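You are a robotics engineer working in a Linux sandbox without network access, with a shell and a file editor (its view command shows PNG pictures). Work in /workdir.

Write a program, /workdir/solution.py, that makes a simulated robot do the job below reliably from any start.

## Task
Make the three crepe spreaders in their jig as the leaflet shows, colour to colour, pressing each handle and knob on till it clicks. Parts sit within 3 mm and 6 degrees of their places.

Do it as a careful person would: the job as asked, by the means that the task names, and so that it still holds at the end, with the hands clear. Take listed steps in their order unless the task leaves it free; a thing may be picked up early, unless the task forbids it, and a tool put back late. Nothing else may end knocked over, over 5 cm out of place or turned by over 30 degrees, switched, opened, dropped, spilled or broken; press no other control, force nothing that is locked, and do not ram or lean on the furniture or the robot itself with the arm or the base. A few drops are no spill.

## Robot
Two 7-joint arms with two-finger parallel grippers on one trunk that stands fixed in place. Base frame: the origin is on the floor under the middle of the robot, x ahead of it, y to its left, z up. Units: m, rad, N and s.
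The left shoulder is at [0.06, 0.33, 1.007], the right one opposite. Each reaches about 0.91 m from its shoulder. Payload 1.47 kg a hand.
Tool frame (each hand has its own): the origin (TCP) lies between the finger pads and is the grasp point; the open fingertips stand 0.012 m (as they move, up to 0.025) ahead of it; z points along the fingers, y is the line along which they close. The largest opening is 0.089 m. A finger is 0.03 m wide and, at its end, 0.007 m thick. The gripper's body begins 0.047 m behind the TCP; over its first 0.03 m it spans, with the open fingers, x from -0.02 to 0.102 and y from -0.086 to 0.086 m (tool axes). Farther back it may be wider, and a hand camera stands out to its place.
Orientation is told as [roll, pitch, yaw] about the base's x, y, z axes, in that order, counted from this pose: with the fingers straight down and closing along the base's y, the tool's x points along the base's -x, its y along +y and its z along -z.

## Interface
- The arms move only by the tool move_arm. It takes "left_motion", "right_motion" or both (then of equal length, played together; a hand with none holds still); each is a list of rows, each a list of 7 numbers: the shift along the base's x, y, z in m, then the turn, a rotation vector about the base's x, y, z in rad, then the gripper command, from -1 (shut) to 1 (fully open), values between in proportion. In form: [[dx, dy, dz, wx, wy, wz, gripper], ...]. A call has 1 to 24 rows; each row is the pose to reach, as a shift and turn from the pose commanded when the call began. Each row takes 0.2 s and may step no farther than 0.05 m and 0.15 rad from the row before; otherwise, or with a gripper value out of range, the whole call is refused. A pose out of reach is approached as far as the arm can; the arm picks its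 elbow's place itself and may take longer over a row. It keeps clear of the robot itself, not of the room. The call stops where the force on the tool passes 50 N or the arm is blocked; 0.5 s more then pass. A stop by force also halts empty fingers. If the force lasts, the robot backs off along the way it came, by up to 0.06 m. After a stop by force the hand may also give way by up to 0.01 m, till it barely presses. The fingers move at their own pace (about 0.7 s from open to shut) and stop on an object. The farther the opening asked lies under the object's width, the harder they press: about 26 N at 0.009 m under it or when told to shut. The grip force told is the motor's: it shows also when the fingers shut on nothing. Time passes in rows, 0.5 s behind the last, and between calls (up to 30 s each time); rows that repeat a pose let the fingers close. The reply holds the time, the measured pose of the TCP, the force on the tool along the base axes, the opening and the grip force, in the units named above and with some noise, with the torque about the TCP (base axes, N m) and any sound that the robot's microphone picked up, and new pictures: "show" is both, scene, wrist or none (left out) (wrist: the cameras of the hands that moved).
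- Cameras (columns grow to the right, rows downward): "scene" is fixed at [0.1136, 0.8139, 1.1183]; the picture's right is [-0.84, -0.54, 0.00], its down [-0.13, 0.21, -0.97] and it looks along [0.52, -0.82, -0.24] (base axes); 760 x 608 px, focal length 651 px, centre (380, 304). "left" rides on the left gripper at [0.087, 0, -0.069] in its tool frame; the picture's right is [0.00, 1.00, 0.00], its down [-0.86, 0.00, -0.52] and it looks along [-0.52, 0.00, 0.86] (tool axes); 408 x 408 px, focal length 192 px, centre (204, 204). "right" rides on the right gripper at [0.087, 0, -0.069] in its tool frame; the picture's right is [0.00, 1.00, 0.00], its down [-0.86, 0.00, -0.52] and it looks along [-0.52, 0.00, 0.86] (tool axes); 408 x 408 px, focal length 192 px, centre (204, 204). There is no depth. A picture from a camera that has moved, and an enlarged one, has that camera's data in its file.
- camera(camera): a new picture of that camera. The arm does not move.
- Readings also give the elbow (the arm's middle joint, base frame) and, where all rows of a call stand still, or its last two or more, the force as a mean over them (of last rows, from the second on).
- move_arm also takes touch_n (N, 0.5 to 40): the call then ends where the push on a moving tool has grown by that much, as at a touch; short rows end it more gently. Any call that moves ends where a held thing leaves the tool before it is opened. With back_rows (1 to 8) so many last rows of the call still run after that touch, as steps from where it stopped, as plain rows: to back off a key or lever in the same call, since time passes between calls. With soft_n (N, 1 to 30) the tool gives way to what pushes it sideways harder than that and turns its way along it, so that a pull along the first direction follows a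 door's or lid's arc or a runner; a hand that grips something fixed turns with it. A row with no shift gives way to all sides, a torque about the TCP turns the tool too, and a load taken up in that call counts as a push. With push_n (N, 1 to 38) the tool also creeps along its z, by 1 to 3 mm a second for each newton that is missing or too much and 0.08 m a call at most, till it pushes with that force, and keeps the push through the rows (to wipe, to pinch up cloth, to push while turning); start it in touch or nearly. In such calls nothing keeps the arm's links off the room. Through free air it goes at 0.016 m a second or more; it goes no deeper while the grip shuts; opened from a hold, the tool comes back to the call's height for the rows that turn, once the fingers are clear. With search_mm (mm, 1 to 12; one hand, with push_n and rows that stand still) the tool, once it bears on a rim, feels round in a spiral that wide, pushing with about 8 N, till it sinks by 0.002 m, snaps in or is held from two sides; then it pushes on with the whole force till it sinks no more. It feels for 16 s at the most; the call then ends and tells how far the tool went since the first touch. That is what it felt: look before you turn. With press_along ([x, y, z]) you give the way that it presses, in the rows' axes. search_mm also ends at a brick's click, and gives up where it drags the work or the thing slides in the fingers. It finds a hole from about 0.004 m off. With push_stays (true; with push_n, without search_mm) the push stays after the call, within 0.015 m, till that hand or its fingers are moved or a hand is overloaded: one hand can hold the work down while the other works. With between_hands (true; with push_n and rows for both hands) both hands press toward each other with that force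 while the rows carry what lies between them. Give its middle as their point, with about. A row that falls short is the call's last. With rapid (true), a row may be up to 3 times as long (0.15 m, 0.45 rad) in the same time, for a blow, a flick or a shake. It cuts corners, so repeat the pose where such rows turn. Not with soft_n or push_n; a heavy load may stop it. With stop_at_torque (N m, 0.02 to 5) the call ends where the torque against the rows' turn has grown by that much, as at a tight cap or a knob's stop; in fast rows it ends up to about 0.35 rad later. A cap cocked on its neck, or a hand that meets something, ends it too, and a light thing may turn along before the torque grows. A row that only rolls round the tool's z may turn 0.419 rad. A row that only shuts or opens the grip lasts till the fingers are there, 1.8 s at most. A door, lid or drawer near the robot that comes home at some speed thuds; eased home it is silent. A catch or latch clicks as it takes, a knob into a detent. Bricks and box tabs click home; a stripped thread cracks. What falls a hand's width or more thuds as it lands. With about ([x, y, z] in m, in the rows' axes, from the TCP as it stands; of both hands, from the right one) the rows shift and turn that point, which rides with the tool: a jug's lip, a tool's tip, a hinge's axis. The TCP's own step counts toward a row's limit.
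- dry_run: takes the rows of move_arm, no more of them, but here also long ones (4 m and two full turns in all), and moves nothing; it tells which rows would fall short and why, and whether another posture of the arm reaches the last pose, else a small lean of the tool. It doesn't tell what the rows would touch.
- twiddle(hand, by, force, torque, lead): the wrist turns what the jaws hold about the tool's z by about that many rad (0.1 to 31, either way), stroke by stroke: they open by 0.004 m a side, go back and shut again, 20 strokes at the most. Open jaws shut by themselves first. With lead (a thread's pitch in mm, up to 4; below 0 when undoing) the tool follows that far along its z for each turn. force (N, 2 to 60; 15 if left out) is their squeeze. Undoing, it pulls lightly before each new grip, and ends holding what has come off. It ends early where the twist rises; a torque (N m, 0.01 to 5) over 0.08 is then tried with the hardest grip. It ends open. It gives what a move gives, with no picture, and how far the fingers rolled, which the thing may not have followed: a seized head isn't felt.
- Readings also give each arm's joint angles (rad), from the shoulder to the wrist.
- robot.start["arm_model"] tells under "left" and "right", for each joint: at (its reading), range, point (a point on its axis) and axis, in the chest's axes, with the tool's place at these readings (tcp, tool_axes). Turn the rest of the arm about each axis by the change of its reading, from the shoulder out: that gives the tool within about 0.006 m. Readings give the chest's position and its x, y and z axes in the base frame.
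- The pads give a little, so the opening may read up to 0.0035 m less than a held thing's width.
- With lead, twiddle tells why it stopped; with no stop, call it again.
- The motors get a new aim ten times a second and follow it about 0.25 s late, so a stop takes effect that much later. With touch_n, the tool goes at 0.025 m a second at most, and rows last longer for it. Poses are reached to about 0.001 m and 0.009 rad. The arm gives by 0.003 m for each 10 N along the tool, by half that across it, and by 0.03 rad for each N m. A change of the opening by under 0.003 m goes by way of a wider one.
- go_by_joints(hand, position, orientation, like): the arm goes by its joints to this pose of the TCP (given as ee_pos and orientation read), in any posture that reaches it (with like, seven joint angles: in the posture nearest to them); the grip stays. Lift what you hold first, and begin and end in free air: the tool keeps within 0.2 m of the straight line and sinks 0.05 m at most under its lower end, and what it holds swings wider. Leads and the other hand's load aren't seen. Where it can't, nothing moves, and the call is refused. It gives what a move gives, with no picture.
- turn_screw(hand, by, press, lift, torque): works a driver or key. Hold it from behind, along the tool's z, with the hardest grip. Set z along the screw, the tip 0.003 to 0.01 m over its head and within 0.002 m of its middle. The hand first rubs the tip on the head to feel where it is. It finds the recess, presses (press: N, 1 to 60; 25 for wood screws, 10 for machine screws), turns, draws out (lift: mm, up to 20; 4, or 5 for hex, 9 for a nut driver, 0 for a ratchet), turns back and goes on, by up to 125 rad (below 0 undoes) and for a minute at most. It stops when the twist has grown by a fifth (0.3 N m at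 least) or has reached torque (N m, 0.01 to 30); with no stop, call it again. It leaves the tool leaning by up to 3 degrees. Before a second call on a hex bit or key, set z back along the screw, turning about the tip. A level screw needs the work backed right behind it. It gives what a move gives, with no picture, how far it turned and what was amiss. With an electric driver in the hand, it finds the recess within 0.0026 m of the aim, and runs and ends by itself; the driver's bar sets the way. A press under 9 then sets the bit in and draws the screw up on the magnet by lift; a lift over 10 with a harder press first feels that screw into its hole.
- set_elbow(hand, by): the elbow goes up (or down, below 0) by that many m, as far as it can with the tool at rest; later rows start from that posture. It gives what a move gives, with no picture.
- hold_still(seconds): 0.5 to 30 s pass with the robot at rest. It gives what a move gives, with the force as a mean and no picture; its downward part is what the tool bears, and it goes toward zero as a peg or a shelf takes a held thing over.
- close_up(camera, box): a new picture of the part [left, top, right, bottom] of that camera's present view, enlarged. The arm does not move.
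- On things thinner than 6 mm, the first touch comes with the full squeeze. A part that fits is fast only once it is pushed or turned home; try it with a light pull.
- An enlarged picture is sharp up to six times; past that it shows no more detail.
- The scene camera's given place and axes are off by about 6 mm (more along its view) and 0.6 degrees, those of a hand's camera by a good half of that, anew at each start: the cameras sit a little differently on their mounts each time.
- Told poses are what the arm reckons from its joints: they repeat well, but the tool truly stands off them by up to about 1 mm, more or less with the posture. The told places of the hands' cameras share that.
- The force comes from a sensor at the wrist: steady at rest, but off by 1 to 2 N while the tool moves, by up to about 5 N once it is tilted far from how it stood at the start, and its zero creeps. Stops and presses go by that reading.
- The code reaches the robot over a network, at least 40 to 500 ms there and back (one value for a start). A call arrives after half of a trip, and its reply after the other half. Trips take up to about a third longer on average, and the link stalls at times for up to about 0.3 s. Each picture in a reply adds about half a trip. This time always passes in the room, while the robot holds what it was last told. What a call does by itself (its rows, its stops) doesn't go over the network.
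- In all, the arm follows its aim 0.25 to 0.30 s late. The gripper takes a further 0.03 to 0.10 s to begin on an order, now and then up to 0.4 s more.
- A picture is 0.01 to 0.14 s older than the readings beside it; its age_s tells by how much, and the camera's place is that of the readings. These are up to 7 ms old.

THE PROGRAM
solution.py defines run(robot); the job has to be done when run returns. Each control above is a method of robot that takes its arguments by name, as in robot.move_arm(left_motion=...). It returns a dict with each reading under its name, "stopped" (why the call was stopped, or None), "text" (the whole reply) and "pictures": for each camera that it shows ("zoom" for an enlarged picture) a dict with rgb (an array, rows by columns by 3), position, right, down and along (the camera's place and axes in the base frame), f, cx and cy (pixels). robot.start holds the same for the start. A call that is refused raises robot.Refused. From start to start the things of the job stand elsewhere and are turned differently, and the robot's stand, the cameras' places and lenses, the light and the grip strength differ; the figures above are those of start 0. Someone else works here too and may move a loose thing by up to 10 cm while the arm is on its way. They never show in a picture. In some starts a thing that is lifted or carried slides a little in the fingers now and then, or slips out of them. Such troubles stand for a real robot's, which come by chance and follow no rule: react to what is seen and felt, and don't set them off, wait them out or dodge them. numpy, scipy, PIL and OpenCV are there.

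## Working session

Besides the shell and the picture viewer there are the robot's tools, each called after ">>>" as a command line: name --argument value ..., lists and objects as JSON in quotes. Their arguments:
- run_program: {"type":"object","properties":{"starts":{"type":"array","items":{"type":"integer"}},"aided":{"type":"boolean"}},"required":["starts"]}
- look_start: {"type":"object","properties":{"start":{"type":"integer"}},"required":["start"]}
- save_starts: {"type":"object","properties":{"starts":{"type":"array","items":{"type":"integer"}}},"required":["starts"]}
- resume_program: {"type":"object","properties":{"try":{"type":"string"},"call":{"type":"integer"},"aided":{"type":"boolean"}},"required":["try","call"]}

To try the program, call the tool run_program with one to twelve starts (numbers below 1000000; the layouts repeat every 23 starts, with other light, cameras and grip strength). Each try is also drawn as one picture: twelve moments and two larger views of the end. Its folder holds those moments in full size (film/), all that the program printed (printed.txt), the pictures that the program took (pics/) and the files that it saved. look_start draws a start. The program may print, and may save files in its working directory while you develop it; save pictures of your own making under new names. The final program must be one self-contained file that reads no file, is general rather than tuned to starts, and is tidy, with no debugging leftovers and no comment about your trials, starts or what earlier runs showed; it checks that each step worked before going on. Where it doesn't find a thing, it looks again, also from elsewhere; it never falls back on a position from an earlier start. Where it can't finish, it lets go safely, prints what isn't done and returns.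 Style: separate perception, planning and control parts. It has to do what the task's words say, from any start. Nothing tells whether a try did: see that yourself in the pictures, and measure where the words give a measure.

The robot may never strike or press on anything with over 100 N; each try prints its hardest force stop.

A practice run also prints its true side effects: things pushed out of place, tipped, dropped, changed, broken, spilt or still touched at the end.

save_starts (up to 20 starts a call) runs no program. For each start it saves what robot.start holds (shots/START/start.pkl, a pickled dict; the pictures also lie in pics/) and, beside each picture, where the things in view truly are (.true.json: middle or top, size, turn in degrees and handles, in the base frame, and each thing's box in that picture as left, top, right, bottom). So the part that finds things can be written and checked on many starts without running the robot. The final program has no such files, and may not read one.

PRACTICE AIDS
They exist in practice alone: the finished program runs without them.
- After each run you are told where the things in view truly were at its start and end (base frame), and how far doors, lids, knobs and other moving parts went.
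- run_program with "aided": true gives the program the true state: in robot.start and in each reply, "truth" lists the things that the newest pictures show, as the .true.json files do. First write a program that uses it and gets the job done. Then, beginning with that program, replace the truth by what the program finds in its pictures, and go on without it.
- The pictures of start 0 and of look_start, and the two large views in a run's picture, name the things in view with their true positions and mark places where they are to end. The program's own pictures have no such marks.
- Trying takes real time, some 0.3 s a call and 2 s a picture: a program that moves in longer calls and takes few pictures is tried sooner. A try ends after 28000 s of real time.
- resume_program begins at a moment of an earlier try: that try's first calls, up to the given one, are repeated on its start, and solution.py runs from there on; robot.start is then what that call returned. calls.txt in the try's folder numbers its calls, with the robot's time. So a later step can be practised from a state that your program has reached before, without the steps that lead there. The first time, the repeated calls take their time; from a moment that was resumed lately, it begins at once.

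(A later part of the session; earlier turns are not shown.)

```bash
cd /workdir; cat src/e_hand.py src/f_job.py src/z_dev.py
```

```text
# ======================================================================================
# Control: one hand
# ======================================================================================

FINGERS_DOWN = np.diag([-1.0, 1.0, -1.0])
TOUCH = 6


class Setback(Exception):
    """A step didn't work out."""


class Lost(Setback):
    """A part is nowhere to be seen."""


class Hand(Arm):
    """An arm with its gripper and its camera."""

    def __init__(self, robot, side):
        super().__init__(robot.start, side)
        self.robot, self.lens = robot, Lens()
        self.asked = FULL_OPENING
        self.part = self.hold = None
        self.lag = np.zeros(3)
        self.clicked = False
        self.read(robot.start)

    def read(self, reply):
        angles = reply[f'{self.side}_orientation']
        self.tool = pose(reply[f'{self.side}_ee_pos'], Rotation.from_euler('xyz', angles).as_matrix() @ FINGERS_DOWN)
        self.joints = np.array(reply[f'{self.side}_joint angles'])
        self.opening = reply[f'{self.side}_width']
        self.force = np.array(reply[f'{self.side}_ft_force'])
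        self.clicked |= bool(re.search('heard.*(snap|click)', reply['text']))
        return reply

    def rows(self, path):
        grip = float(np.clip(2 * self.asked / FULL_OPENING - 1, -1, 1))
        return {f'{self.side}_motion': [
            [*(tool[:3, 3] - self.tool[:3, 3]).tolist(), *turn_vector(tool[:3, :3] @ self.tool[:3, :3].T).tolist(), grip]
            for tool in path]}

    def is_at(self, tool, distance=0.012):
        return (np.linalg.norm(tool[:3, 3] - self.tool[:3, 3]) < distance
                and np.linalg.norm(turn_vector(tool[:3, :3] @ self.tool[:3, :3].T)) < 0.04)

    def can_follow(self, path):
        return 'fall short' not in self.robot.dry_run(**self.rows(path[::-(len(path) // -23)][:23] + path[-1:]))['text']

    def follow(self, path, **options):
        """Moves through the poses; tells whether it came to the last one unstopped."""
        for first in range(0, len(path), 24):
            piece = path[first:first + 24]
            stopped = self.read(self.robot.move_arm(**self.rows(piece), **options))['stopped']
            self.lag = np.zeros(3) if stopped else self.tool[:3, 3] - piece[-1][:3, 3]
            if stopped or not self.is_at(piece[-1]):
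                return False
        return True

    def feel_to(self, tool, force=TOUCH, step=0.005):
        """Moves slowly in a line, and stops at a touch."""
        return self.follow(straight(self.tool, tool, step), touch_n=force)

    def settle(self, tool):
        """Corrects what a move has left over."""
        for _ in range(2):
            if self.is_at(tool) and not self.is_at(tool, 0.0012):
                self.follow([tool])

    def feel_round(self, force, millimetres):
        """Presses down, feeling round on a rim till the held part sinks in."""
        self.read(self.robot.move_arm(**self.rows([self.tool] * 3), push_n=force, search_mm=millimetres,
                                      press_along=[0, 0, -1]))

    def ease(self):
        """Takes back the part of the last move that went into pressing."""
        if np.linalg.norm(self.lag) > 0.001:
            self.follow([shifted(self.tool, self.lag)])

    def swing(self, tool, joints):
        """Goes by the joints to a pose and posture in free air."""
        angles = Rotation.from_matrix(tool[:3, :3] @ FINGERS_DOWN).as_euler('xyz')
        try:
            reply = self.read(self.robot.go_by_joints(hand=self.side, position=tool[:3, 3].tolist(),
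                                                      orientation=angles.tolist(), like=joints.tolist()))
        except self.robot.Refused:
            return False
        return self.is_at(tool) and not reply['stopped']

    def set_opening(self, opening):
        self.asked = opening
        self.follow([self.tool] * 2)

    def is_loaded(self):
        return self.part is not None and self.opening > 0.003

    def look(self):
        return self.view_in(self.read(self.robot.move_arm(**self.rows([self.tool]), show='wrist')))

    def view_in(self, reply):
        return View(reply['pictures'][self.side], self.lens, self.tool, self.opening)

    def zoom(self, view, point, radius):
        """An enlarged picture of a place in the present view."""
        pixel, depth = view.project(point)
        half = int(np.clip(radius * view.focal / depth, 34, 150))
        left, top = np.clip(pixel - half, 0, view.size - 2 * half).astype(int).tolist()
        reply = self.robot.close_up(camera=self.side, box=[left, top, left + 2 * half, top + 2 * half])
        return View(reply['pictures']['zoom'], self.lens, self.tool, self.opening)


# ======================================================================================
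# Control: the job
# ======================================================================================

ATTEMPTS = 8
PRESSES = (18, 28)


class Job:
    def __init__(self, robot):
        self.robot, self.world = robot, World()
        self.hands = [Hand(robot, side) for side in ('left', 'right')]
        self.planner = Planner(self.world, self.hands)

    # ---- Getting about -----------------------------------------------------------------

    def room(self, hand):
        if hand.part is None:
            return Room(self.world, hand, hand.asked)
        return Room(self.world, hand, hand.opening, [hand.part], hand.part, hand.hold)

    def take_one_of(self, hand, routes):
        """Follows the first route that the robot finds in reach; tells whether it came to its end."""
        for path, _ in islice(routes, 4):
            if hand.can_follow(list(path)):
                return hand.follow(path)
        return False

    def rise(self, hand):
        """Brings a hand above all things: by a planned way, or else feeling its way."""
        if hand.tool[2, 3] < OVERHEAD - 0.01:
            if not self.take_one_of(hand, self.room(hand).ways_up(hand.tool, hand.joints)):
                goal = shifted(hand.tool, (min(0.55 - hand.tool[0, 3], 0), 0, OVERHEAD - hand.tool[2, 3]))
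                hand.feel_to(shifted(hand.tool, Z * min(0.15, OVERHEAD - hand.tool[2, 3])), force=15)
                hand.feel_to(goal, force=15)
        if hand.tool[2, 3] < OVERHEAD - 0.04:
            raise Setback(f'the {hand.side} hand has no way up')

    def go_home(self, hand):
        if hand.is_at(hand.home):
            return
        self.rise(hand)
        room = self.room(hand)
        if not room.can_swing(hand.joints, hand.home_joints):
            aside = pose((0.5, hand.home[1, 3] - 0.1 * hand.outward, 1.12), hand.tool[:3, :3])
            self.take_one_of(hand, room.routes(hand.tool, hand.joints, aside))
        if not hand.swing(hand.home, hand.home_joints):
            raise Setback(f'the {hand.side} hand has no way home')

    def make_way_for(self, hand):
        for other in self.hands:
            if other is not hand:
                self.go_home(other)

    def swing(self, hand, tool, joints):
        """Brings a hand to a pose above all things, in the given posture."""
        self.make_way_for(hand)
        self.rise(hand)
        if not self.room(hand).can_swing(hand.joints, joints):
            self.go_home(hand)
        if not hand.swing(tool, joints):
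            raise Setback('the arm could not take its posture')

    def come_down(self, hand, approach, opening):
        try:
            self.swing(hand, approach.entry, approach.joints)
            hand.asked = opening
            if not hand.follow(approach.path):
                raise Setback('the way down was blocked')
        except Setback:
            hand.shunned.append(approach.path[-1])
            raise

    def look_at(self, point, distance, shown=(), hands=None):
        """A list with a view of a point, unlike the views shown; empty if no camera can be brought there."""
        options = [(cost + 0.4 * hand.is_at(hand.home), hand, tool) for hand in hands or self.hands
                   for cost, tool in self.planner.viewpoints(hand, point, distance, FULL_OPENING, shown)]
        for _, hand, tool in sorted(options, key=lambda option: option[0])[:5]:
            room = Room(self.world, hand, FULL_OPENING)
            approach = room.approach(tool, hand.easiest(tool[None])[0][0])
            if approach:
                self.make_way_for(hand)
                if not self.take_one_of(hand, islice(room.routes(hand.tool, hand.joints, tool), 1)):
                    self.come_down(hand, approach, FULL_OPENING)
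                elif hand.asked < FULL_OPENING:
                    hand.set_opening(FULL_OPENING)
                return [hand.look()]
        return []

    # ---- Finding things ----------------------------------------------------------------

    def first_views(self):
        """Views that need no sideways move, for as long as the walls aren't known."""
        for hand in self.hands:
            yield hand.view_in(self.robot.start)
        for hand in self.hands:
            yield hand.look()
        for lean, hand in product((-0.3 * Y, 0.3 * Y, 0.3 * X), self.hands):
            level = hand.tool
            hand.follow(straight(level, pose(level[:3, 3], turn(-lean * hand.outward) @ level[:3, :3])))
            yield hand.look()
            hand.follow(straight(hand.tool, level))

    def find_jig(self):
        jig = self.world.jig
        for view in self.first_views():
            found = find_upright(jig, [view], self.world)
            if found and found.count > 70:
                jig.pose = found.pose
                return
        raise Setback("the jig wasn't found")

    def get_ready(self):
        """Finds the jig, brings the hands up, finds the other things and calibrates the cameras."""
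        world = self.world
        self.find_jig()
        for hand in self.hands:
            hand.set_home(world)
            hand.follow(straight(hand.tool, shifted(hand.tool, Z * max(OVERHEAD + 0.03 - hand.tool[2, 3], 0.01))))
        for hand in self.hands:
            self.go_home(hand)
        views = []
        for aside, heading, tilt in ((0.28, -0.2, 0.8), (0.12, 0.0, 0.6), (0.36, -0.4, 0.6), (0.08, 0.3, 0.9)):
            for hand in self.hands:
                tool = pose((0.46, world.jig.pose[1, 3] + aside * hand.outward, OVERHEAD + 0.01),
                            attitude(heading * hand.outward, tilt))
                joints = hand.easiest(tool[None])[0][0]
                if self.room(hand).can_swing(hand.home_joints, joints):
                    self.swing(hand, tool, joints)
                    views.append(hand.look())
            self.survey(views)
            if world.leaflet.pose is not None and world.stand.pose is not None:
                break
        for hand in self.hands[::-1]:
            shown = []
            for _ in range(4):
                shown += self.look_at(world.jig.pose[:3, 3], 0.27, shown, [hand])
            own = [view for view in views if view.lens is hand.lens]
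            world.jig.pose = calibrate(hand.lens, shown + own, world.jig, world.boxes(without=[world.jig]))
            views += shown
        self.survey(views)

    def survey(self, views):
        """Updates the loose things from wide views."""
        world = self.world
        found = find_leaflet(views)
        world.leaflet.pose = world.leaflet.pose if found is None else found
        for part in (*world.handles.values(), *world.bars.values(), *world.knobs.values()):
            found = part.pose is not None and find_again(part, views, world, RESTING)
            found = found or find_upright(part, views, world)
            if found:
                part.pose = found.pose
            if part.kind == 'handle' and all(handle.pose is not None for handle in world.handles.values()):
                world.stand.pose = stand_under(world.handles.values())

    def find(self, part):
        """Looks for a part, first where it was last seen and then all over the bench."""
        world, views = self.world, []
        for point in self.planner.lookouts(part.last_seen):
            wide = self.look_at(point, 0.32, views)
            views += wide
            hint = wide and find_anyhow(part, wide, world)
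            if hint:
                close = self.look_at(carry(hint.pose, part.middle), 0.24, wide)
                found = close and find_anyhow(part, close + wide, world)
                if found:
                    part.pose = found.pose
                    return
        raise Lost("it wasn't found")

    def lose(self, part):
        part.last_seen, part.pose, part.fitted = carry(part.pose, part.middle), None, False

    # ---- Handling a part ---------------------------------------------------------------

    def take(self, part, goals):
        """Grasps a part so that it can be brought to one of the goals; gives the hand."""
        for _ in range(4):
            pick = self.planner.pick(part, goals)
            if pick is None:
                self.lose(part)
                raise Setback('no grasp was found')
            hand, expected = pick.arm, part.pose
            self.come_down(hand, pick.approach, pick.opening)
            views = [hand.look()]
            found = find_again(part, views, self.world, RESTING) or find_upright(part, views, self.world)
            if not found:
                self.lose(part)
                raise Setback('it is no longer there')
            part.pose = min(found.pose @ spins(part), key=lambda at: np.linalg.norm(at - expected))
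            if part.apart(expected, part.pose) < 0.012:
                break
        else:
            raise Setback('it kept moving')
        tool = part.pose @ pick.grip
        if not hand.feel_to(tool) and not hand.is_at(tool, 0.003):
            hand.shunned.append(tool)
            hand.feel_to(pick.approach.path[-1])
            self.lose(part)
            raise Setback('the fingers met something')
        hand.settle(tool)
        hand.set_opening(0)
        hand.part, hand.hold = part, inverse(hand.tool) @ part.pose
        if abs(hand.opening - part.width) > 0.004:
            hand.shunned.append(tool)
            self.release(hand)
            self.lose(part)
            raise Setback('the fingers missed it')
        hand.follow(straight(hand.tool, shifted(hand.tool, Z * LIFT), 0.012))
        self.check_hold(hand)
        return hand

    def check_hold(self, hand):
        """Measures how the part lies in the fingers; gives the picture."""
        part = hand.part
        part.pose = hand.tool @ hand.hold
        views = [hand.look()] if hand.is_loaded() else []
        if not hand.is_loaded():
            raise Setback('it slipped out')
        found = find_held(part, views, hand.tool @ hand.hold, self.world.boxes(without=[part]))
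        if not found:
            raise Setback("it isn't seen in the fingers")
        part.pose, hand.hold = found.pose, inverse(hand.tool) @ found.pose
        return views

    def bring(self, hand, goals):
        """Carries the held part to where it overlooks one of the goals; gives the place and the picture."""
        part = hand.part
        for _ in range(4):
            place = self.planner.place(hand, part, hand.hold, goals, hand.tool, hand.joints)
            if place is None:
                raise Setback("it can't be put there as it is held")
            hold = hand.hold
            arrived = self.take_one_of(hand, self.room(hand).routes(hand.tool, hand.joints, place.watch))
            views = self.check_hold(hand)
            if not arrived:
                hand.shunned.append(place.watch)
            elif part.apart(hold, hand.hold) < 0.008:
                return place, views
        raise Setback("it couldn't be brought there")

    def check_base(self, hand, views):
        """Measures anew where the thing is that the held part goes on."""
        part, base = hand.part, self.world.base_of(hand.part)
        if part.kind != 'bar':
            views = views + [hand.zoom(views[0], self.world.seat(part)[:3, 3], 0.025)]
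        found = find_again(base, views, self.world, SETTLED)
        if found:
            base.pose = found.pose

    def insert(self, hand):
        """Brings the held part over its seat and puts it in."""
        part, world = hand.part, self.world
        for attempt in range(4):
            place, views = self.bring(hand, [world.seat(part)])
            self.check_base(hand, views)

            def over(height, spin=place.spin):
                return shifted(world.seat(part) @ spin @ inverse(hand.hold), Z * height)

            hover, hold = ENTRY[part.kind] + 0.005, hand.hold
            arrived = hand.feel_to(over(hover))
            self.check_hold(hand)
            if arrived and part.apart(hold, hand.hold) < 0.004:
                hand.settle(over(hover))
                hand.clicked = False
                if self.lower(hand, over(0), attempt):
                    return
            hand.feel_to(shifted(hand.tool, Z * max(over(hover + 0.012)[2, 3] - hand.tool[2, 3], 0.01)), force=15)
            self.check_hold(hand)
        hand.shunned.append(place.watch)
        raise Setback("it didn't go in")

    def lower(self, hand, seated, attempt):
        """Lowers a bar into its cradles, or presses a handle or knob on; tells whether it is home."""
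        part = hand.part

        def left():
            if not hand.is_loaded():
                raise Setback('it slipped out')
            return hand.tool[2, 3] - seated[2, 3]

        if part.kind == 'bar':
            hand.feel_to(shifted(hand.tool, -Z * (left() + 0.004)), force=5, step=0.0025)
            hand.ease()
            if left() > 0.003:
                hand.feel_round(9, 3)
            return left() < 0.003
        hand.feel_round(14, 4 + attempt)
        for force in PRESSES:
            if not hand.clicked and left() < 0.005:
                hand.feel_to(shifted(hand.tool, -Z * (0.003 + force / 1500)), force, step=0.002)
                hand.ease()
        part.clicked = hand.clicked
        return part.clicked

    def release(self, hand):
        """Opens the fingers and draws the hand away from the part."""
        part = hand.part
        part.pose = hand.tool @ hand.hold
        hand.part = None
        for spare in (0.02, 0.008):
            opening = max(hand.opening, part.width) + spare
            room = Room(self.world, hand, opening, [part])
            if room.of_hand([hand.tool])[0] > 0:
                break
        hand.set_opening(opening)
        paths = [straight(hand.tool, shifted(hand.tool, way * WATCH_DISTANCE), 0.012) for way in ways_out(hand.tool)]
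        least = min(room.of_hand([hand.tool])[0], 0) - 0.002
        hand.follow(next((path for path in paths if room.follow(path, hand.joints, least) is not None), paths[0]))

    def set_down(self, hand):
        """Puts the held part down on a free spot of the table."""
        part = hand.part
        place, _ = self.bring(hand, self.planner.free_spots(part, hand.tool[:3, 3]))
        resting = place.goal @ place.spin @ inverse(hand.hold)
        hand.feel_to(shifted(resting, Z * 0.012))
        hand.feel_to(shifted(resting, -Z * 0.006), force=4, step=0.0025)
        hand.ease()
        self.release(hand)

    def is_seated(self, part, views):
        """Whether the pictures show a part in its place."""
        seat = self.world.seat(part)
        found = fit(part.shape, seat, views, (0.004, 0.004, 0.004, 0.05, 0.05, 0.05),
                    self.world.boxes(without=[part]), pivot=part.middle)
        return convincing(found) and part.apart(seat, found.pose) < 0.004

    # ---- The steps ---------------------------------------------------------------------

    def fit_part(self, part):
        world = self.world
        if part.pose is None:
            self.find(part)
        if part.kind != 'bar' or part.apart(part.pose, world.seat(part)) > 0.003:
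            hand = self.take(part, [world.seat(part)])
            self.insert(hand)
            self.release(hand)
            if not self.is_seated(part, [hand.look()]) and not part.clicked:
                self.lose(part)
                raise Setback("it isn't seen in its place")
        part.pose, part.fitted = world.seat(part), True

    def recover(self):
        """Frees the hands after a setback."""
        for hand in self.hands:
            part = hand.part
            if part is None:
                continue
            try:
                if hand.is_loaded():
                    self.set_down(hand)
            except Setback:
                if hand.is_loaded():
                    hand.feel_to(shifted(hand.tool, -Z * 0.3), force=4)
            if hand.part is not None:
                self.release(hand)
            self.lose(part)

    def do_step(self, parts):
        """Fits the parts of one step of the leaflet; tells whether all are fitted."""
        tries = dict.fromkeys(parts, 0)
        while True:
            waiting = [part for part in parts if not part.fitted and tries[part] < ATTEMPTS]
            if not waiting:
                return all(part.fitted for part in parts)
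            part = min(waiting, key=lambda part: tries[part] // 3)
            tries[part] += 1
            try:
                self.fit_part(part)
            except Setback as setback:
                print(f'{part}: {setback}')
                tries[part] += ATTEMPTS // 2 * isinstance(setback, Lost)
                self.recover()

    def run(self):
        self.get_ready()
        for step in (self.world.bars, self.world.handles, self.world.knobs):
            if not self.do_step(list(step.values())):
                break
        for hand in self.hands:
            self.go_home(hand)


def run(robot):
    job = Job(robot)
    try:
        job.run()
    except Setback as setback:
        print(setback)
    undone = [str(part) for part in job.world.parts if not part.fitted]
    print('Not done: ' + ', '.join(undone) if undone else 'All three spreaders are made.')


# ---- DEV ONLY ----
import pickle as _pickle, time as _time, traceback as _tb
np.set_printoptions(precision=4, suppress=True, linewidth=250)
_VIEWS = []; _STATE = {'truth': None, 't': 0, 'job': None, 't0': _time.time()}
def _log(*a): print(f"[{_STATE['t']:6.1f}]", *a, flush=True)
def _fs(f): return 'None' if not f else f"p={f.pose[:3,3]} z={f.pose[:3,2].round(3)} yaw={np.degrees(heading_of(f.pose[:3,0])):.1f} sup={f.support:.2f} pnt={f.painted:.2f} n={f.count}"
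def _true(th):
    n = {RED: 'short', GREEN: 'medium', BLUE: 'long'}
    if th.colour is None or not _STATE['truth']: return None
    name = f'{COLOURS[th.colour]} handle knob' if th.kind == 'knob' else f'{n[th.colour]} spreader {th.kind}'
    T = _STATE['truth']; T = T['things'] if isinstance(T, dict) and 'things' in T else T
    return next((t for t in T if t['name'] == name), None)
def _err(th, f):
    t = _true(th)
    if not t: return ''
    return f" TRUE c={t['centre']} tilt={t.get('tilt')}" + (f" err={((carry(f.pose, th.middle) - t['centre']) * 1000).round(1)}" if f else '')
class _Spy:
    def __init__(s, robot): s._r = robot; s.start = robot.start; s.Refused = robot.Refused; s.n = 0
    def __getattr__(s, name):
        def call(**kw):
            try: r = getattr(s._r, name)(**kw)
            except s.Refused as e:
                _log('   REFUSED', name, e); raise
            s.n += 1
            _STATE['t'] = r.get('time', _STATE['t'])
            if r.get('pictures') and r.get('truth'): _STATE['truth'] = r['truth']
            side = kw.get('hand') or ('left' if 'left_motion' in kw else 'right')
            if name == 'dry_run':
                if 'fall short' in r['text']: _log('   DRY', r['text'][:300])
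            elif name in ('move_arm', 'go_by_joints'):
                rows = kw.get(side + '_motion')
                opt = {k: v for k, v in kw.items() if k in ('touch_n', 'show', 'search_mm', 'push_n')}
                heard = [l for l in r['text'].split('\n') if 'heard' in l]
                _log(f"   #{s.n} {side[0]} {'J' if rows is None else len(rows)} {'' if rows is None else (np.array(rows[-1][:3]) * 1000).round(1)} {opt or ''} p={r[side + '_ee_pos']} w={r[side + '_width']} F={r[side + '_ft_force']}",
                     *([f"q={np.round(r[side + '_joint angles'], 2)}"] if rows is None or len(rows) > 9 else []), *heard, ('STOP ' + r['stopped'][:110]) if r['stopped'] else '')
            return r
        return call
_View_init = View.__init__
def _vi(self, picture, lens, tool, opening):
    _View_init(self, picture, lens, tool, opening)
    job = _STATE['job']; self.index = len(_VIEWS)
    hand = next(h for h in job.hands if h.lens is lens); w = job.world
    _VIEWS.append(dict(picture=picture, side=hand.side, lens=lens.error.copy(), tool=tool, opening=opening, t=_STATE['t'], truth=_STATE['truth'],
                       poses={str(t): t.pose for t in (w.jig, w.leaflet, w.stand, *w.parts)}, part=str(hand.part), hold=hand.hold))
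View.__init__ = _vi
def _wrap(name, thing_at=0, views_at=1):
    f = globals()[name]
    def g(*a, **k):
        t = _time.time(); r = f(*a, **k)
        _log(f" {name} {a[thing_at]} v{[v.index for v in a[views_at]]} {_fs(r)}{_err(a[thing_at], r)} ({_time.time() - t:.1f}s)")
        return r
    globals()[name] = g
for _n in ('find_upright', 'find_again', 'find_held', 'find_anyhow'):
    if _n in globals(): _wrap(_n)
_fl = find_leaflet
def find_leaflet(views):
    r = _fl(views); _log(' leaflet', None if r is None else (r[:3, 3], round(float(heading_of(r[:3, 0])), 3))); return r
_cal = calibrate
def calibrate(lens, views, jig, boxes):
    r = _cal(lens, views, jig, boxes); _log(' calibrate', [v.index for v in views], lens.error * 1000, r[:3, 3], round(float(heading_of(r[:3, 0])), 4)); return r
def _ht(T):
    f = np.cross(Z, T[:3, 1]); return np.round([heading_of(f), np.arctan2(T[:3, 2] @ unit(f), -T[2, 2])], 2)
_pick = Planner.pick
def _pk(self, part, *a, **k):
    t = _time.time(); p = _pick(self, part, *a, **k)
    _log(f'PICK {part}', p and (p.arm.side, _ht(part.pose @ p.grip), p.grip[:3, 3], round(p.opening, 3), p.approach.joints.round(2)), f'({_time.time() - t:.1f}s)'); return p
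Planner.pick = _pk
def _trace(name):
    f = getattr(Job, name)
    def g(self, *a, **k):
        _log(name.upper(), *[str(x) for x in a if isinstance(x, Thing)]); r = f(self, *a, **k)
        if isinstance(r, (bool, np.bool_)): _log(name.upper(), '->', r)
        return r
    setattr(Job, name, g)
for _n in ('fit_part', 'insert', 'lower', 'press', 'release', 'is_seated', 'recover', 'find', 'bring', 'set_down', 'rearrange', 'inspect'):
    if hasattr(Job, _n): _trace(_n)
_Job_init = Job.__init__
def _ji(self, robot): _Job_init(self, robot); _STATE['job'] = self
Job.__init__ = _ji
_run = run
def run(robot):
    try: _run(_Spy(robot))
    except Exception: _tb.print_exc(); print(_tb.format_exc())
    finally:
        _pickle.dump(_VIEWS, open('views.pkl', 'wb')); _log('END real', round(_time.time() - _STATE['t0']), 'cpu', round(_time.process_time()), 'views', len(_VIEWS))
```

```bash
cd /workdir; cut -c1-260 runs/010_start12/printed.txt; for s in 0 5 17; do echo == $s; grep -E "FIT_PART|RECOVER|STOP|REFUSED|DRY|END|^[a-zA-Z]" runs/010_start$s/printed.txt | cut -c1-200; done
```

```text
[   0.0]  find_upright jig v[0] p=[0.6374 0.128  0.7399] z=[-0.001 -0.     1.   ] yaw=-0.2 sup=0.87 pnt=0.86 n=197 (0.9s)
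[   2.2]    #1 l 5 [  0.    0.  100.3]  p=[0.4616, 0.2065, 1.0898] w=0.0889 F=[-0.1, -0.1, 0.5] 
[   3.4]    #2 r 1 [ 0.  0. 17.]  p=[0.3752, -0.1126, 1.0901] w=0.0889 F=[0.5, 0.0, 0.2] 
[   7.3]    #3 l J   p=[0.4702, 0.4204, 1.0794] w=0.0889 F=[0.0, 0.3, -0.1] q=[-0.16 -0.51 -0.05  2.33 -0.03  0.92  0.01] 
[  11.6]    #4 r J   p=[0.4703, -0.3025, 1.0799] w=0.0889 F=[0.6, -1.0, 0.5] q=[-0.01 -0.53  0.11  2.34 -0.07  0.94  0.33] 
[  13.5]    #5 l J   p=[0.4599, 0.4081, 1.0703] w=0.0889 F=[0.6, 0.9, 0.4] q=[ 0.07 -0.78 -0.34  2.69  0.2   0.47 -0.62] 
[  14.7]    #6 l 1 [0. 0. 0.] {'show': 'wrist'} p=[0.4601, 0.4082, 1.0705] w=0.0889 F=[0.7, 0.6, 0.2] 
[  16.8]    #7 l J   p=[0.4697, 0.4198, 1.0804] w=0.0889 F=[0.4, 0.3, 0.3] q=[-0.17 -0.52 -0.04  2.34 -0.03  0.92  0.01] 
[  18.6]    #8 r J   p=[0.4598, -0.152, 1.0696] w=0.0889 F=[1.0, -0.5, 0.6] q=[ 0.17 -0.65  0.28  2.66 -0.07  0.34  0.33] 
[  19.8]    #9 r 1 [0. 0. 0.] {'show': 'wrist'} p=[0.46, -0.1523, 1.0696] w=0.0889 F=[1.1, -0.4, 0.2] 
[  19.8]  leaflet (array([0.836, 0.434, 0.74 ]), 0.03)
[  19.8]  find_upright red handle v[1, 2] p=[ 0.6484 -0.1978  0.762 ] z=[-0.004  0.007  1.   ] yaw=-1.2 sup=0.77 pnt=0.69 n=59 TRUE c=[0.646, -0.196, 0.821] tilt=0 err=[ 2.1 -1.4 -0. ] (1.1s)
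[  19.8]  find_upright green handle v[1, 2] p=[ 0.6181 -0.1011  0.762 ] z=[0.    0.005 1.   ] yaw=4.9 sup=0.66 pnt=0.79 n=65 TRUE c=[0.616, -0.101, 0.831] tilt=0 err=[ 2.1  0.3 -0. ] (0.8s)
[  19.8]  find_upright blue handle v[1, 2] p=[ 0.6329 -0.1495  0.762 ] z=[0.003 0.006 1.   ] yaw=3.4 sup=0.83 pnt=0.77 n=71 TRUE c=[0.631, -0.148, 0.841] tilt=0 err=[ 2.2 -1.   0. ] (0.7s)
[  19.8]  find_upright red bar v[1, 2] p=[0.7239 0.3589 0.7605] z=[0. 0. 1.] yaw=179.7 sup=0.89 pnt=0.82 n=194 TRUE c=[0.722, 0.363, 0.75] tilt=0 err=[ 1.9 -4.1  0.5] (1.1s)
[  19.8]  find_upright green bar v[1, 2] p=[0.5731 0.3632 0.7604] z=[0. 0. 1.] yaw=-144.2 sup=0.74 pnt=0.71 n=116 TRUE c=[0.571, 0.366, 0.75] tilt=0 err=[ 2.1 -2.8  0.4] (0.5s)
[  19.8]  find_upright blue bar v[1, 2] None TRUE c=[0.447, 0.196, 0.75] tilt=0 (0.7s)
[  19.8]  find_upright red knob v[1, 2] p=[ 0.847  -0.0619  0.7401] z=[-0. -0.  1.] yaw=3.0 sup=0.69 pnt=0.66 n=25 TRUE c=[0.846, -0.059, 0.755] tilt=0 err=[ 1.  -2.9 -0.4] (0.2s)
[  19.8]  find_upright green knob v[1, 2] p=[ 0.5229 -0.0982  0.74  ] z=[-0.  0.  1.] yaw=9.1 sup=0.86 pnt=0.78 n=18 TRUE c=[0.522, -0.097, 0.755] tilt=0 err=[ 0.9 -1.2 -0.5] (0.2s)
[  19.8]  find_upright blue knob v[1, 2] p=[ 0.4093 -0.124   0.74  ] z=[ 0. -0.  1.] yaw=-3.7 sup=0.83 pnt=0.75 n=15 TRUE c=[0.41, -0.123, 0.755] tilt=0 err=[-0.7 -1.  -0.5] (0.1s)
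[  28.0]    #11 r 14 [  53.1  181.7 -241.6]  p=[0.5129, 0.0295, 0.8283] w=0.0889 F=[1.5, -0.3, -0.8] q=[-1.8  -0.91  2.37  2.39 -0.14 -1.14  0.64] 
[  29.2]    #12 r 1 [0. 0. 0.] {'show': 'wrist'} p=[0.513, 0.0296, 0.8284] w=0.0889 F=[1.7, -0.4, -0.9] 
[  36.8]    #14 r 24 [ 21.7  52.2 114.1]  p=[0.5347, 0.0817, 0.9419] w=0.0889 F=[0.6, -0.4, -0.3] q=[-2.09 -1.09  1.9   0.9  -1.86 -1.35  2.36] 
[  38.1]    #15 r 7 [ 71.    0.1 -29.4]  p=[0.5555, 0.0817, 0.9432] w=0.0889 F=[0.2, 0.1, -0.3] 
[  39.5]    #16 r 24 [  0.    0.  116.8] {'touch_n': 15} p=[0.5542, 0.0811, 0.9498] w=0.0889 F=[1.0, -0.4, -0.5] q=[-2.32 -1.21  1.81  0.45 -1.72 -1.46  2.56] 
[  40.9]    #17 r 23 [ -4.2   0.6 110.2] {'touch_n': 15} p=[0.5532, 0.08, 0.955] w=0.0889 F=[0.8, -0.4, -0.2] q=[-2.26 -1.2   1.75  0.56 -1.67 -1.46  2.49] 
the right hand has no way up
Not done: red bar, green bar, blue bar, red handle, green handle, blue handle, red knob, green knob, blue knob
[  40.9] END real 47 cpu 6 views 4
== 0
[  81.2] FIT_PART red bar
red bar: the left hand has no way up
[  98.5] RECOVER
[  98.5] FIT_PART red bar
red bar: the left hand has no way up
[ 101.3] RECOVER
[ 101.3] FIT_PART red bar
red bar: the left hand has no way up
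[ 103.7] RECOVER
[ 103.7] FIT_PART green bar
[ 137.2]    #64 r 10 [  0.    0.  -22.7] {'touch_n': 5} p=[0.6386, -0.0754, 0.7837] w=0.0221 F=[0.0, 0.3, 0.4] q=[ 0.84  0.65 -0.42  1.99 -0.04  0.11  0.6 ] STOP stopped in row 10 (right hand): the fo
[ 141.4] FIT_PART blue bar
[ 170.3]    #82 r 10 [  0.    0.  -22.9] {'touch_n': 5} p=[0.6375, -0.1607, 0.7835] w=0.0221 F=[-0.6, 0.4, 2.3] q=[ 0.67  0.56 -0.36  2.13  0.03  0.    0.38] STOP stopped in row 10 (right hand): the f
[ 174.5] FIT_PART red bar
[ 206.2]    #101 l 10 [  0.    0.  -22.9] {'touch_n': 5} p=[0.6416, 0.01, 0.7889] w=0.0221 F=[-0.5, 0.4, 0.3] q=[ 0.4   0.88  0.16  1.27 -0.15  1.01  0.59] STOP stopped in row 7 (left hand): the force
[ 210.6]    #102 l 3 [0. 0. 0.] {'push_n': 9, 'search_mm': 3} p=[0.6417, 0.0103, 0.7787] w=0.0221 F=[-0.1, 0.1, 0.3] STOP stopped in row 3 (left hand): it sank and bears again, or is held from two sid
[ 214.7] FIT_PART red handle
[ 255.8]    #123 r 3 [0. 0. 0.] {'push_n': 14, 'search_mm': 4} p=[0.6325, 0.0079, 0.8402] w=0.0125 F=[-0.1, 0.2, 1.0] heard: snap STOP stopped in row 3 (right hand): it sank and bears again, or is hel
[ 259.8] FIT_PART green handle
[ 287.0]    #142 r 3 [0. 0. 0.] {'push_n': 14, 'search_mm': 4} p=[0.6335, -0.0742, 0.8502] w=0.0145 F=[-0.4, 0.9, 0.6] heard: snap STOP stopped in row 3 (right hand): it sank and bears again, or is he
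[ 290.9] FIT_PART blue handle
[ 319.6]    #161 r 3 [0. 0. 0.] {'push_n': 14, 'search_mm': 4} p=[0.6342, -0.1614, 0.86] w=0.0165 F=[0.0, 0.6, -0.1] heard: snap STOP stopped in row 3 (right hand): it sank and bears again, or is held
[ 323.6] FIT_PART red knob
[ 354.0]    #180 r 3 [0. 0. 0.] {'push_n': 14, 'search_mm': 4} p=[0.6387, 0.0109, 0.9212] w=0.0251 F=[-0.8, 0.2, 1.2] heard: snap STOP stopped in row 3 (right hand): it sank and bears again, or is hel
[ 358.0] FIT_PART green knob
[ 392.5]    #200 r 3 [0. 0. 0.] {'push_n': 14, 'search_mm': 4} p=[0.6393, -0.0751, 0.9423] w=0.0251 F=[-0.3, -0.2, 0.6] heard: snap STOP stopped in row 3 (right hand): it sank and bears again, or is h
[ 396.5] FIT_PART blue knob
[ 430.1]    #220 l 3 [0. 0. 0.] {'push_n': 14, 'search_mm': 4} p=[0.6412, -0.161, 0.9619] w=0.0251 F=[-1.2, 1.0, -0.6] heard: snap STOP stopped in row 3 (left hand): it sank and bears again, or is hel
All three spreaders are made.
[ 438.5] END real 563 cpu 41 views 62
== 5
[  97.1] FIT_PART red bar
[ 135.4]    #62 l 10 [  0.    0.  -23.7] {'touch_n': 5} p=[0.6389, 0.1607, 0.7923] w=0.022 F=[-0.3, -0.2, 0.2] q=[ 0.75  0.56 -0.42  2.12  0.22  0.04  0.22] STOP stopped in row 6 (left hand): the forc
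[ 138.5]    #63 l 3 [0. 0. 0.] {'push_n': 9, 'search_mm': 3} p=[0.6388, 0.16, 0.7827] w=0.022 F=[0.4, 0.1, 0.3] STOP stopped in row 3 (left hand): it sank and bears again, or is held from two sides; t
[ 142.3] FIT_PART green bar
[ 171.7]    #82 r 10 [  0.    0.  -22.8] {'touch_n': 5} p=[0.6391, 0.0751, 0.7831] w=0.022 F=[-0.2, -0.4, 0.9] q=[ 1.05  0.88 -0.48  1.57  0.03  0.38  0.78] STOP stopped in row 10 (right hand): the fo
[ 175.5] FIT_PART blue bar
[ 206.7]    #101 l 10 [  0.    0.  -22.6] {'touch_n': 5} p=[0.6375, -0.0102, 0.7832] w=0.022 F=[-0.1, 0.4, 0.4] q=[ 0.7   0.71 -0.16  1.75 -0.57  0.31  1.11] STOP stopped in row 10 (left hand): the fo
[ 210.5] FIT_PART red handle
[ 246.2]    #122 r 3 [0. 0. 0.] {'push_n': 14, 'search_mm': 4} p=[0.6346, 0.157, 0.8395] w=0.0124 F=[0.2, -0.1, 0.5] heard: snap STOP stopped in row 3 (right hand): it sank and bears again, or is held
[ 250.0] FIT_PART green handle
[ 279.3]    #141 r 3 [0. 0. 0.] {'push_n': 14, 'search_mm': 4} p=[0.6337, 0.0752, 0.8498] w=0.0144 F=[-0.4, -0.3, 0.8] heard: snap STOP stopped in row 3 (right hand): it sank and bears again, or is he
[ 283.1] FIT_PART blue handle
[ 316.1]    #161 r 3 [0. 0. 0.] {'push_n': 14, 'search_mm': 4} p=[0.633, -0.0129, 0.8589] w=0.0164 F=[0.3, -0.3, -0.6] heard: snap STOP stopped in row 3 (right hand): it sank and bears again, or is he
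[ 319.9] FIT_PART red knob
[ 355.1]    #181 r 3 [0. 0. 0.] {'push_n': 14, 'search_mm': 4} p=[0.6402, 0.1603, 0.9217] w=0.0256 F=[-0.7, -0.5, 0.8] heard: snap STOP stopped in row 3 (right hand): it sank and bears again, or is he
[ 359.1] FIT_PART green knob
[ 394.9]    #200 r 3 [0. 0. 0.] {'push_n': 14, 'search_mm': 4} p=[0.6416, 0.0748, 0.9418] w=0.0256 F=[-0.6, -0.4, 0.5] heard: snap STOP stopped in row 3 (right hand): it sank and bears again, or is he
[ 398.7] FIT_PART blue knob
[ 434.4]    #221 l 3 [0. 0. 0.] {'push_n': 14, 'search_mm': 4} p=[0.6393, -0.0089, 0.9621] w=0.0256 F=[0.1, 0.3, 0.8] heard: snap STOP stopped in row 3 (left hand): it sank and bears again, or is held
All three spreaders are made.
[ 442.3] END real 574 cpu 51 views 64
== 17
[  75.6] FIT_PART red bar
[ 114.9]    #55 l 10 [  0.    0.  -22.5] {'touch_n': 5} p=[0.6379, 0.2099, 0.7834] w=0.0221 F=[-1.3, 0.5, -0.1] q=[ 0.36  0.51 -0.2   2.16 -0.47 -0.    0.67] STOP stopped in row 10 (left hand): the fo
[ 118.8] FIT_PART green bar
green bar: the fingers missed it
[ 136.4] RECOVER
[ 136.4] FIT_PART green bar
[ 175.0]    #89 l 10 [  0.    0.  -23.1] {'touch_n': 5} p=[0.6402, 0.1247, 0.7877] w=0.0221 F=[-0.4, 0.1, -0.4] q=[ 0.21  0.7   0.16  1.58 -0.14  0.86  0.42] STOP stopped in row 8 (left hand): the for
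[ 180.0]    #90 l 3 [0. 0. 0.] {'push_n': 9, 'search_mm': 3} p=[0.6398, 0.1246, 0.7792] w=0.0221 F=[-0.3, 0.1, 0.7] STOP stopped in row 3 (left hand): it sank and bears again, or is held from two side
[ 183.8] FIT_PART blue bar
[ 210.7]    #108 l 10 [  0.    0.  -23.6] {'touch_n': 5} p=[0.6374, 0.0394, 0.7835] w=0.0221 F=[-1.4, 0.8, -0.4] q=[ 0.91  0.69 -0.44  1.9  -0.03  0.18  0.65] STOP stopped in row 10 (left hand): the f
[ 214.6] FIT_PART red handle
[ 249.8]    #129 r 3 [0. 0. 0.] {'push_n': 14, 'search_mm': 4} p=[0.6343, 0.2075, 0.8404] w=0.0125 F=[-0.6, -0.1, 0.1] heard: snap STOP stopped in row 3 (right hand): it sank and bears again, or is he
[ 253.7] FIT_PART green handle
[ 283.5]    #149 l 3 [0. 0. 0.] {'push_n': 14, 'search_mm': 4} p=[0.6331, 0.1259, 0.8508] w=0.0143 F=[-2.5, 1.3, -0.8] heard: snap STOP stopped in row 3 (left hand): it sank and bears again, or is hel
[ 287.5] FIT_PART blue handle
[ 318.0]    #169 r 3 [0. 0. 0.] {'push_n': 14, 'search_mm': 4} p=[0.634, 0.0382, 0.8591] w=0.0164 F=[-0.5, -0.1, -0.4] heard: snap STOP stopped in row 3 (right hand): it sank and bears again, or is he
[ 321.9] FIT_PART red knob
[ 356.9]    #189 l 3 [0. 0. 0.] {'push_n': 14, 'search_mm': 4} p=[0.6397, 0.2091, 0.9218] w=0.0255 F=[-2.7, 0.9, 0.3] heard: snap STOP stopped in row 3 (left hand): it sank and bears again, or is held
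[ 360.8] FIT_PART green knob
[ 391.6]    #209 l 3 [0. 0. 0.] {'push_n': 14, 'search_mm': 4} p=[0.6403, 0.1249, 0.9416] w=0.0252 F=[-1.4, 1.4, 1.0] heard: snap STOP stopped in row 3 (left hand): it sank and bears again, or is held
[ 395.6] FIT_PART blue knob
[ 431.6]    #232 r 3 [0. 0. 0.] {'push_n': 14, 'search_mm': 4} p=[0.6381, 0.0418, 0.9627] w=0.0252 F=[-0.8, -0.1, 0.7] heard: snap STOP stopped in row 3 (right hand): it sank and bears again, or is he
All three spreaders are made.
[ 438.6] END real 582 cpu 47 views 65
```

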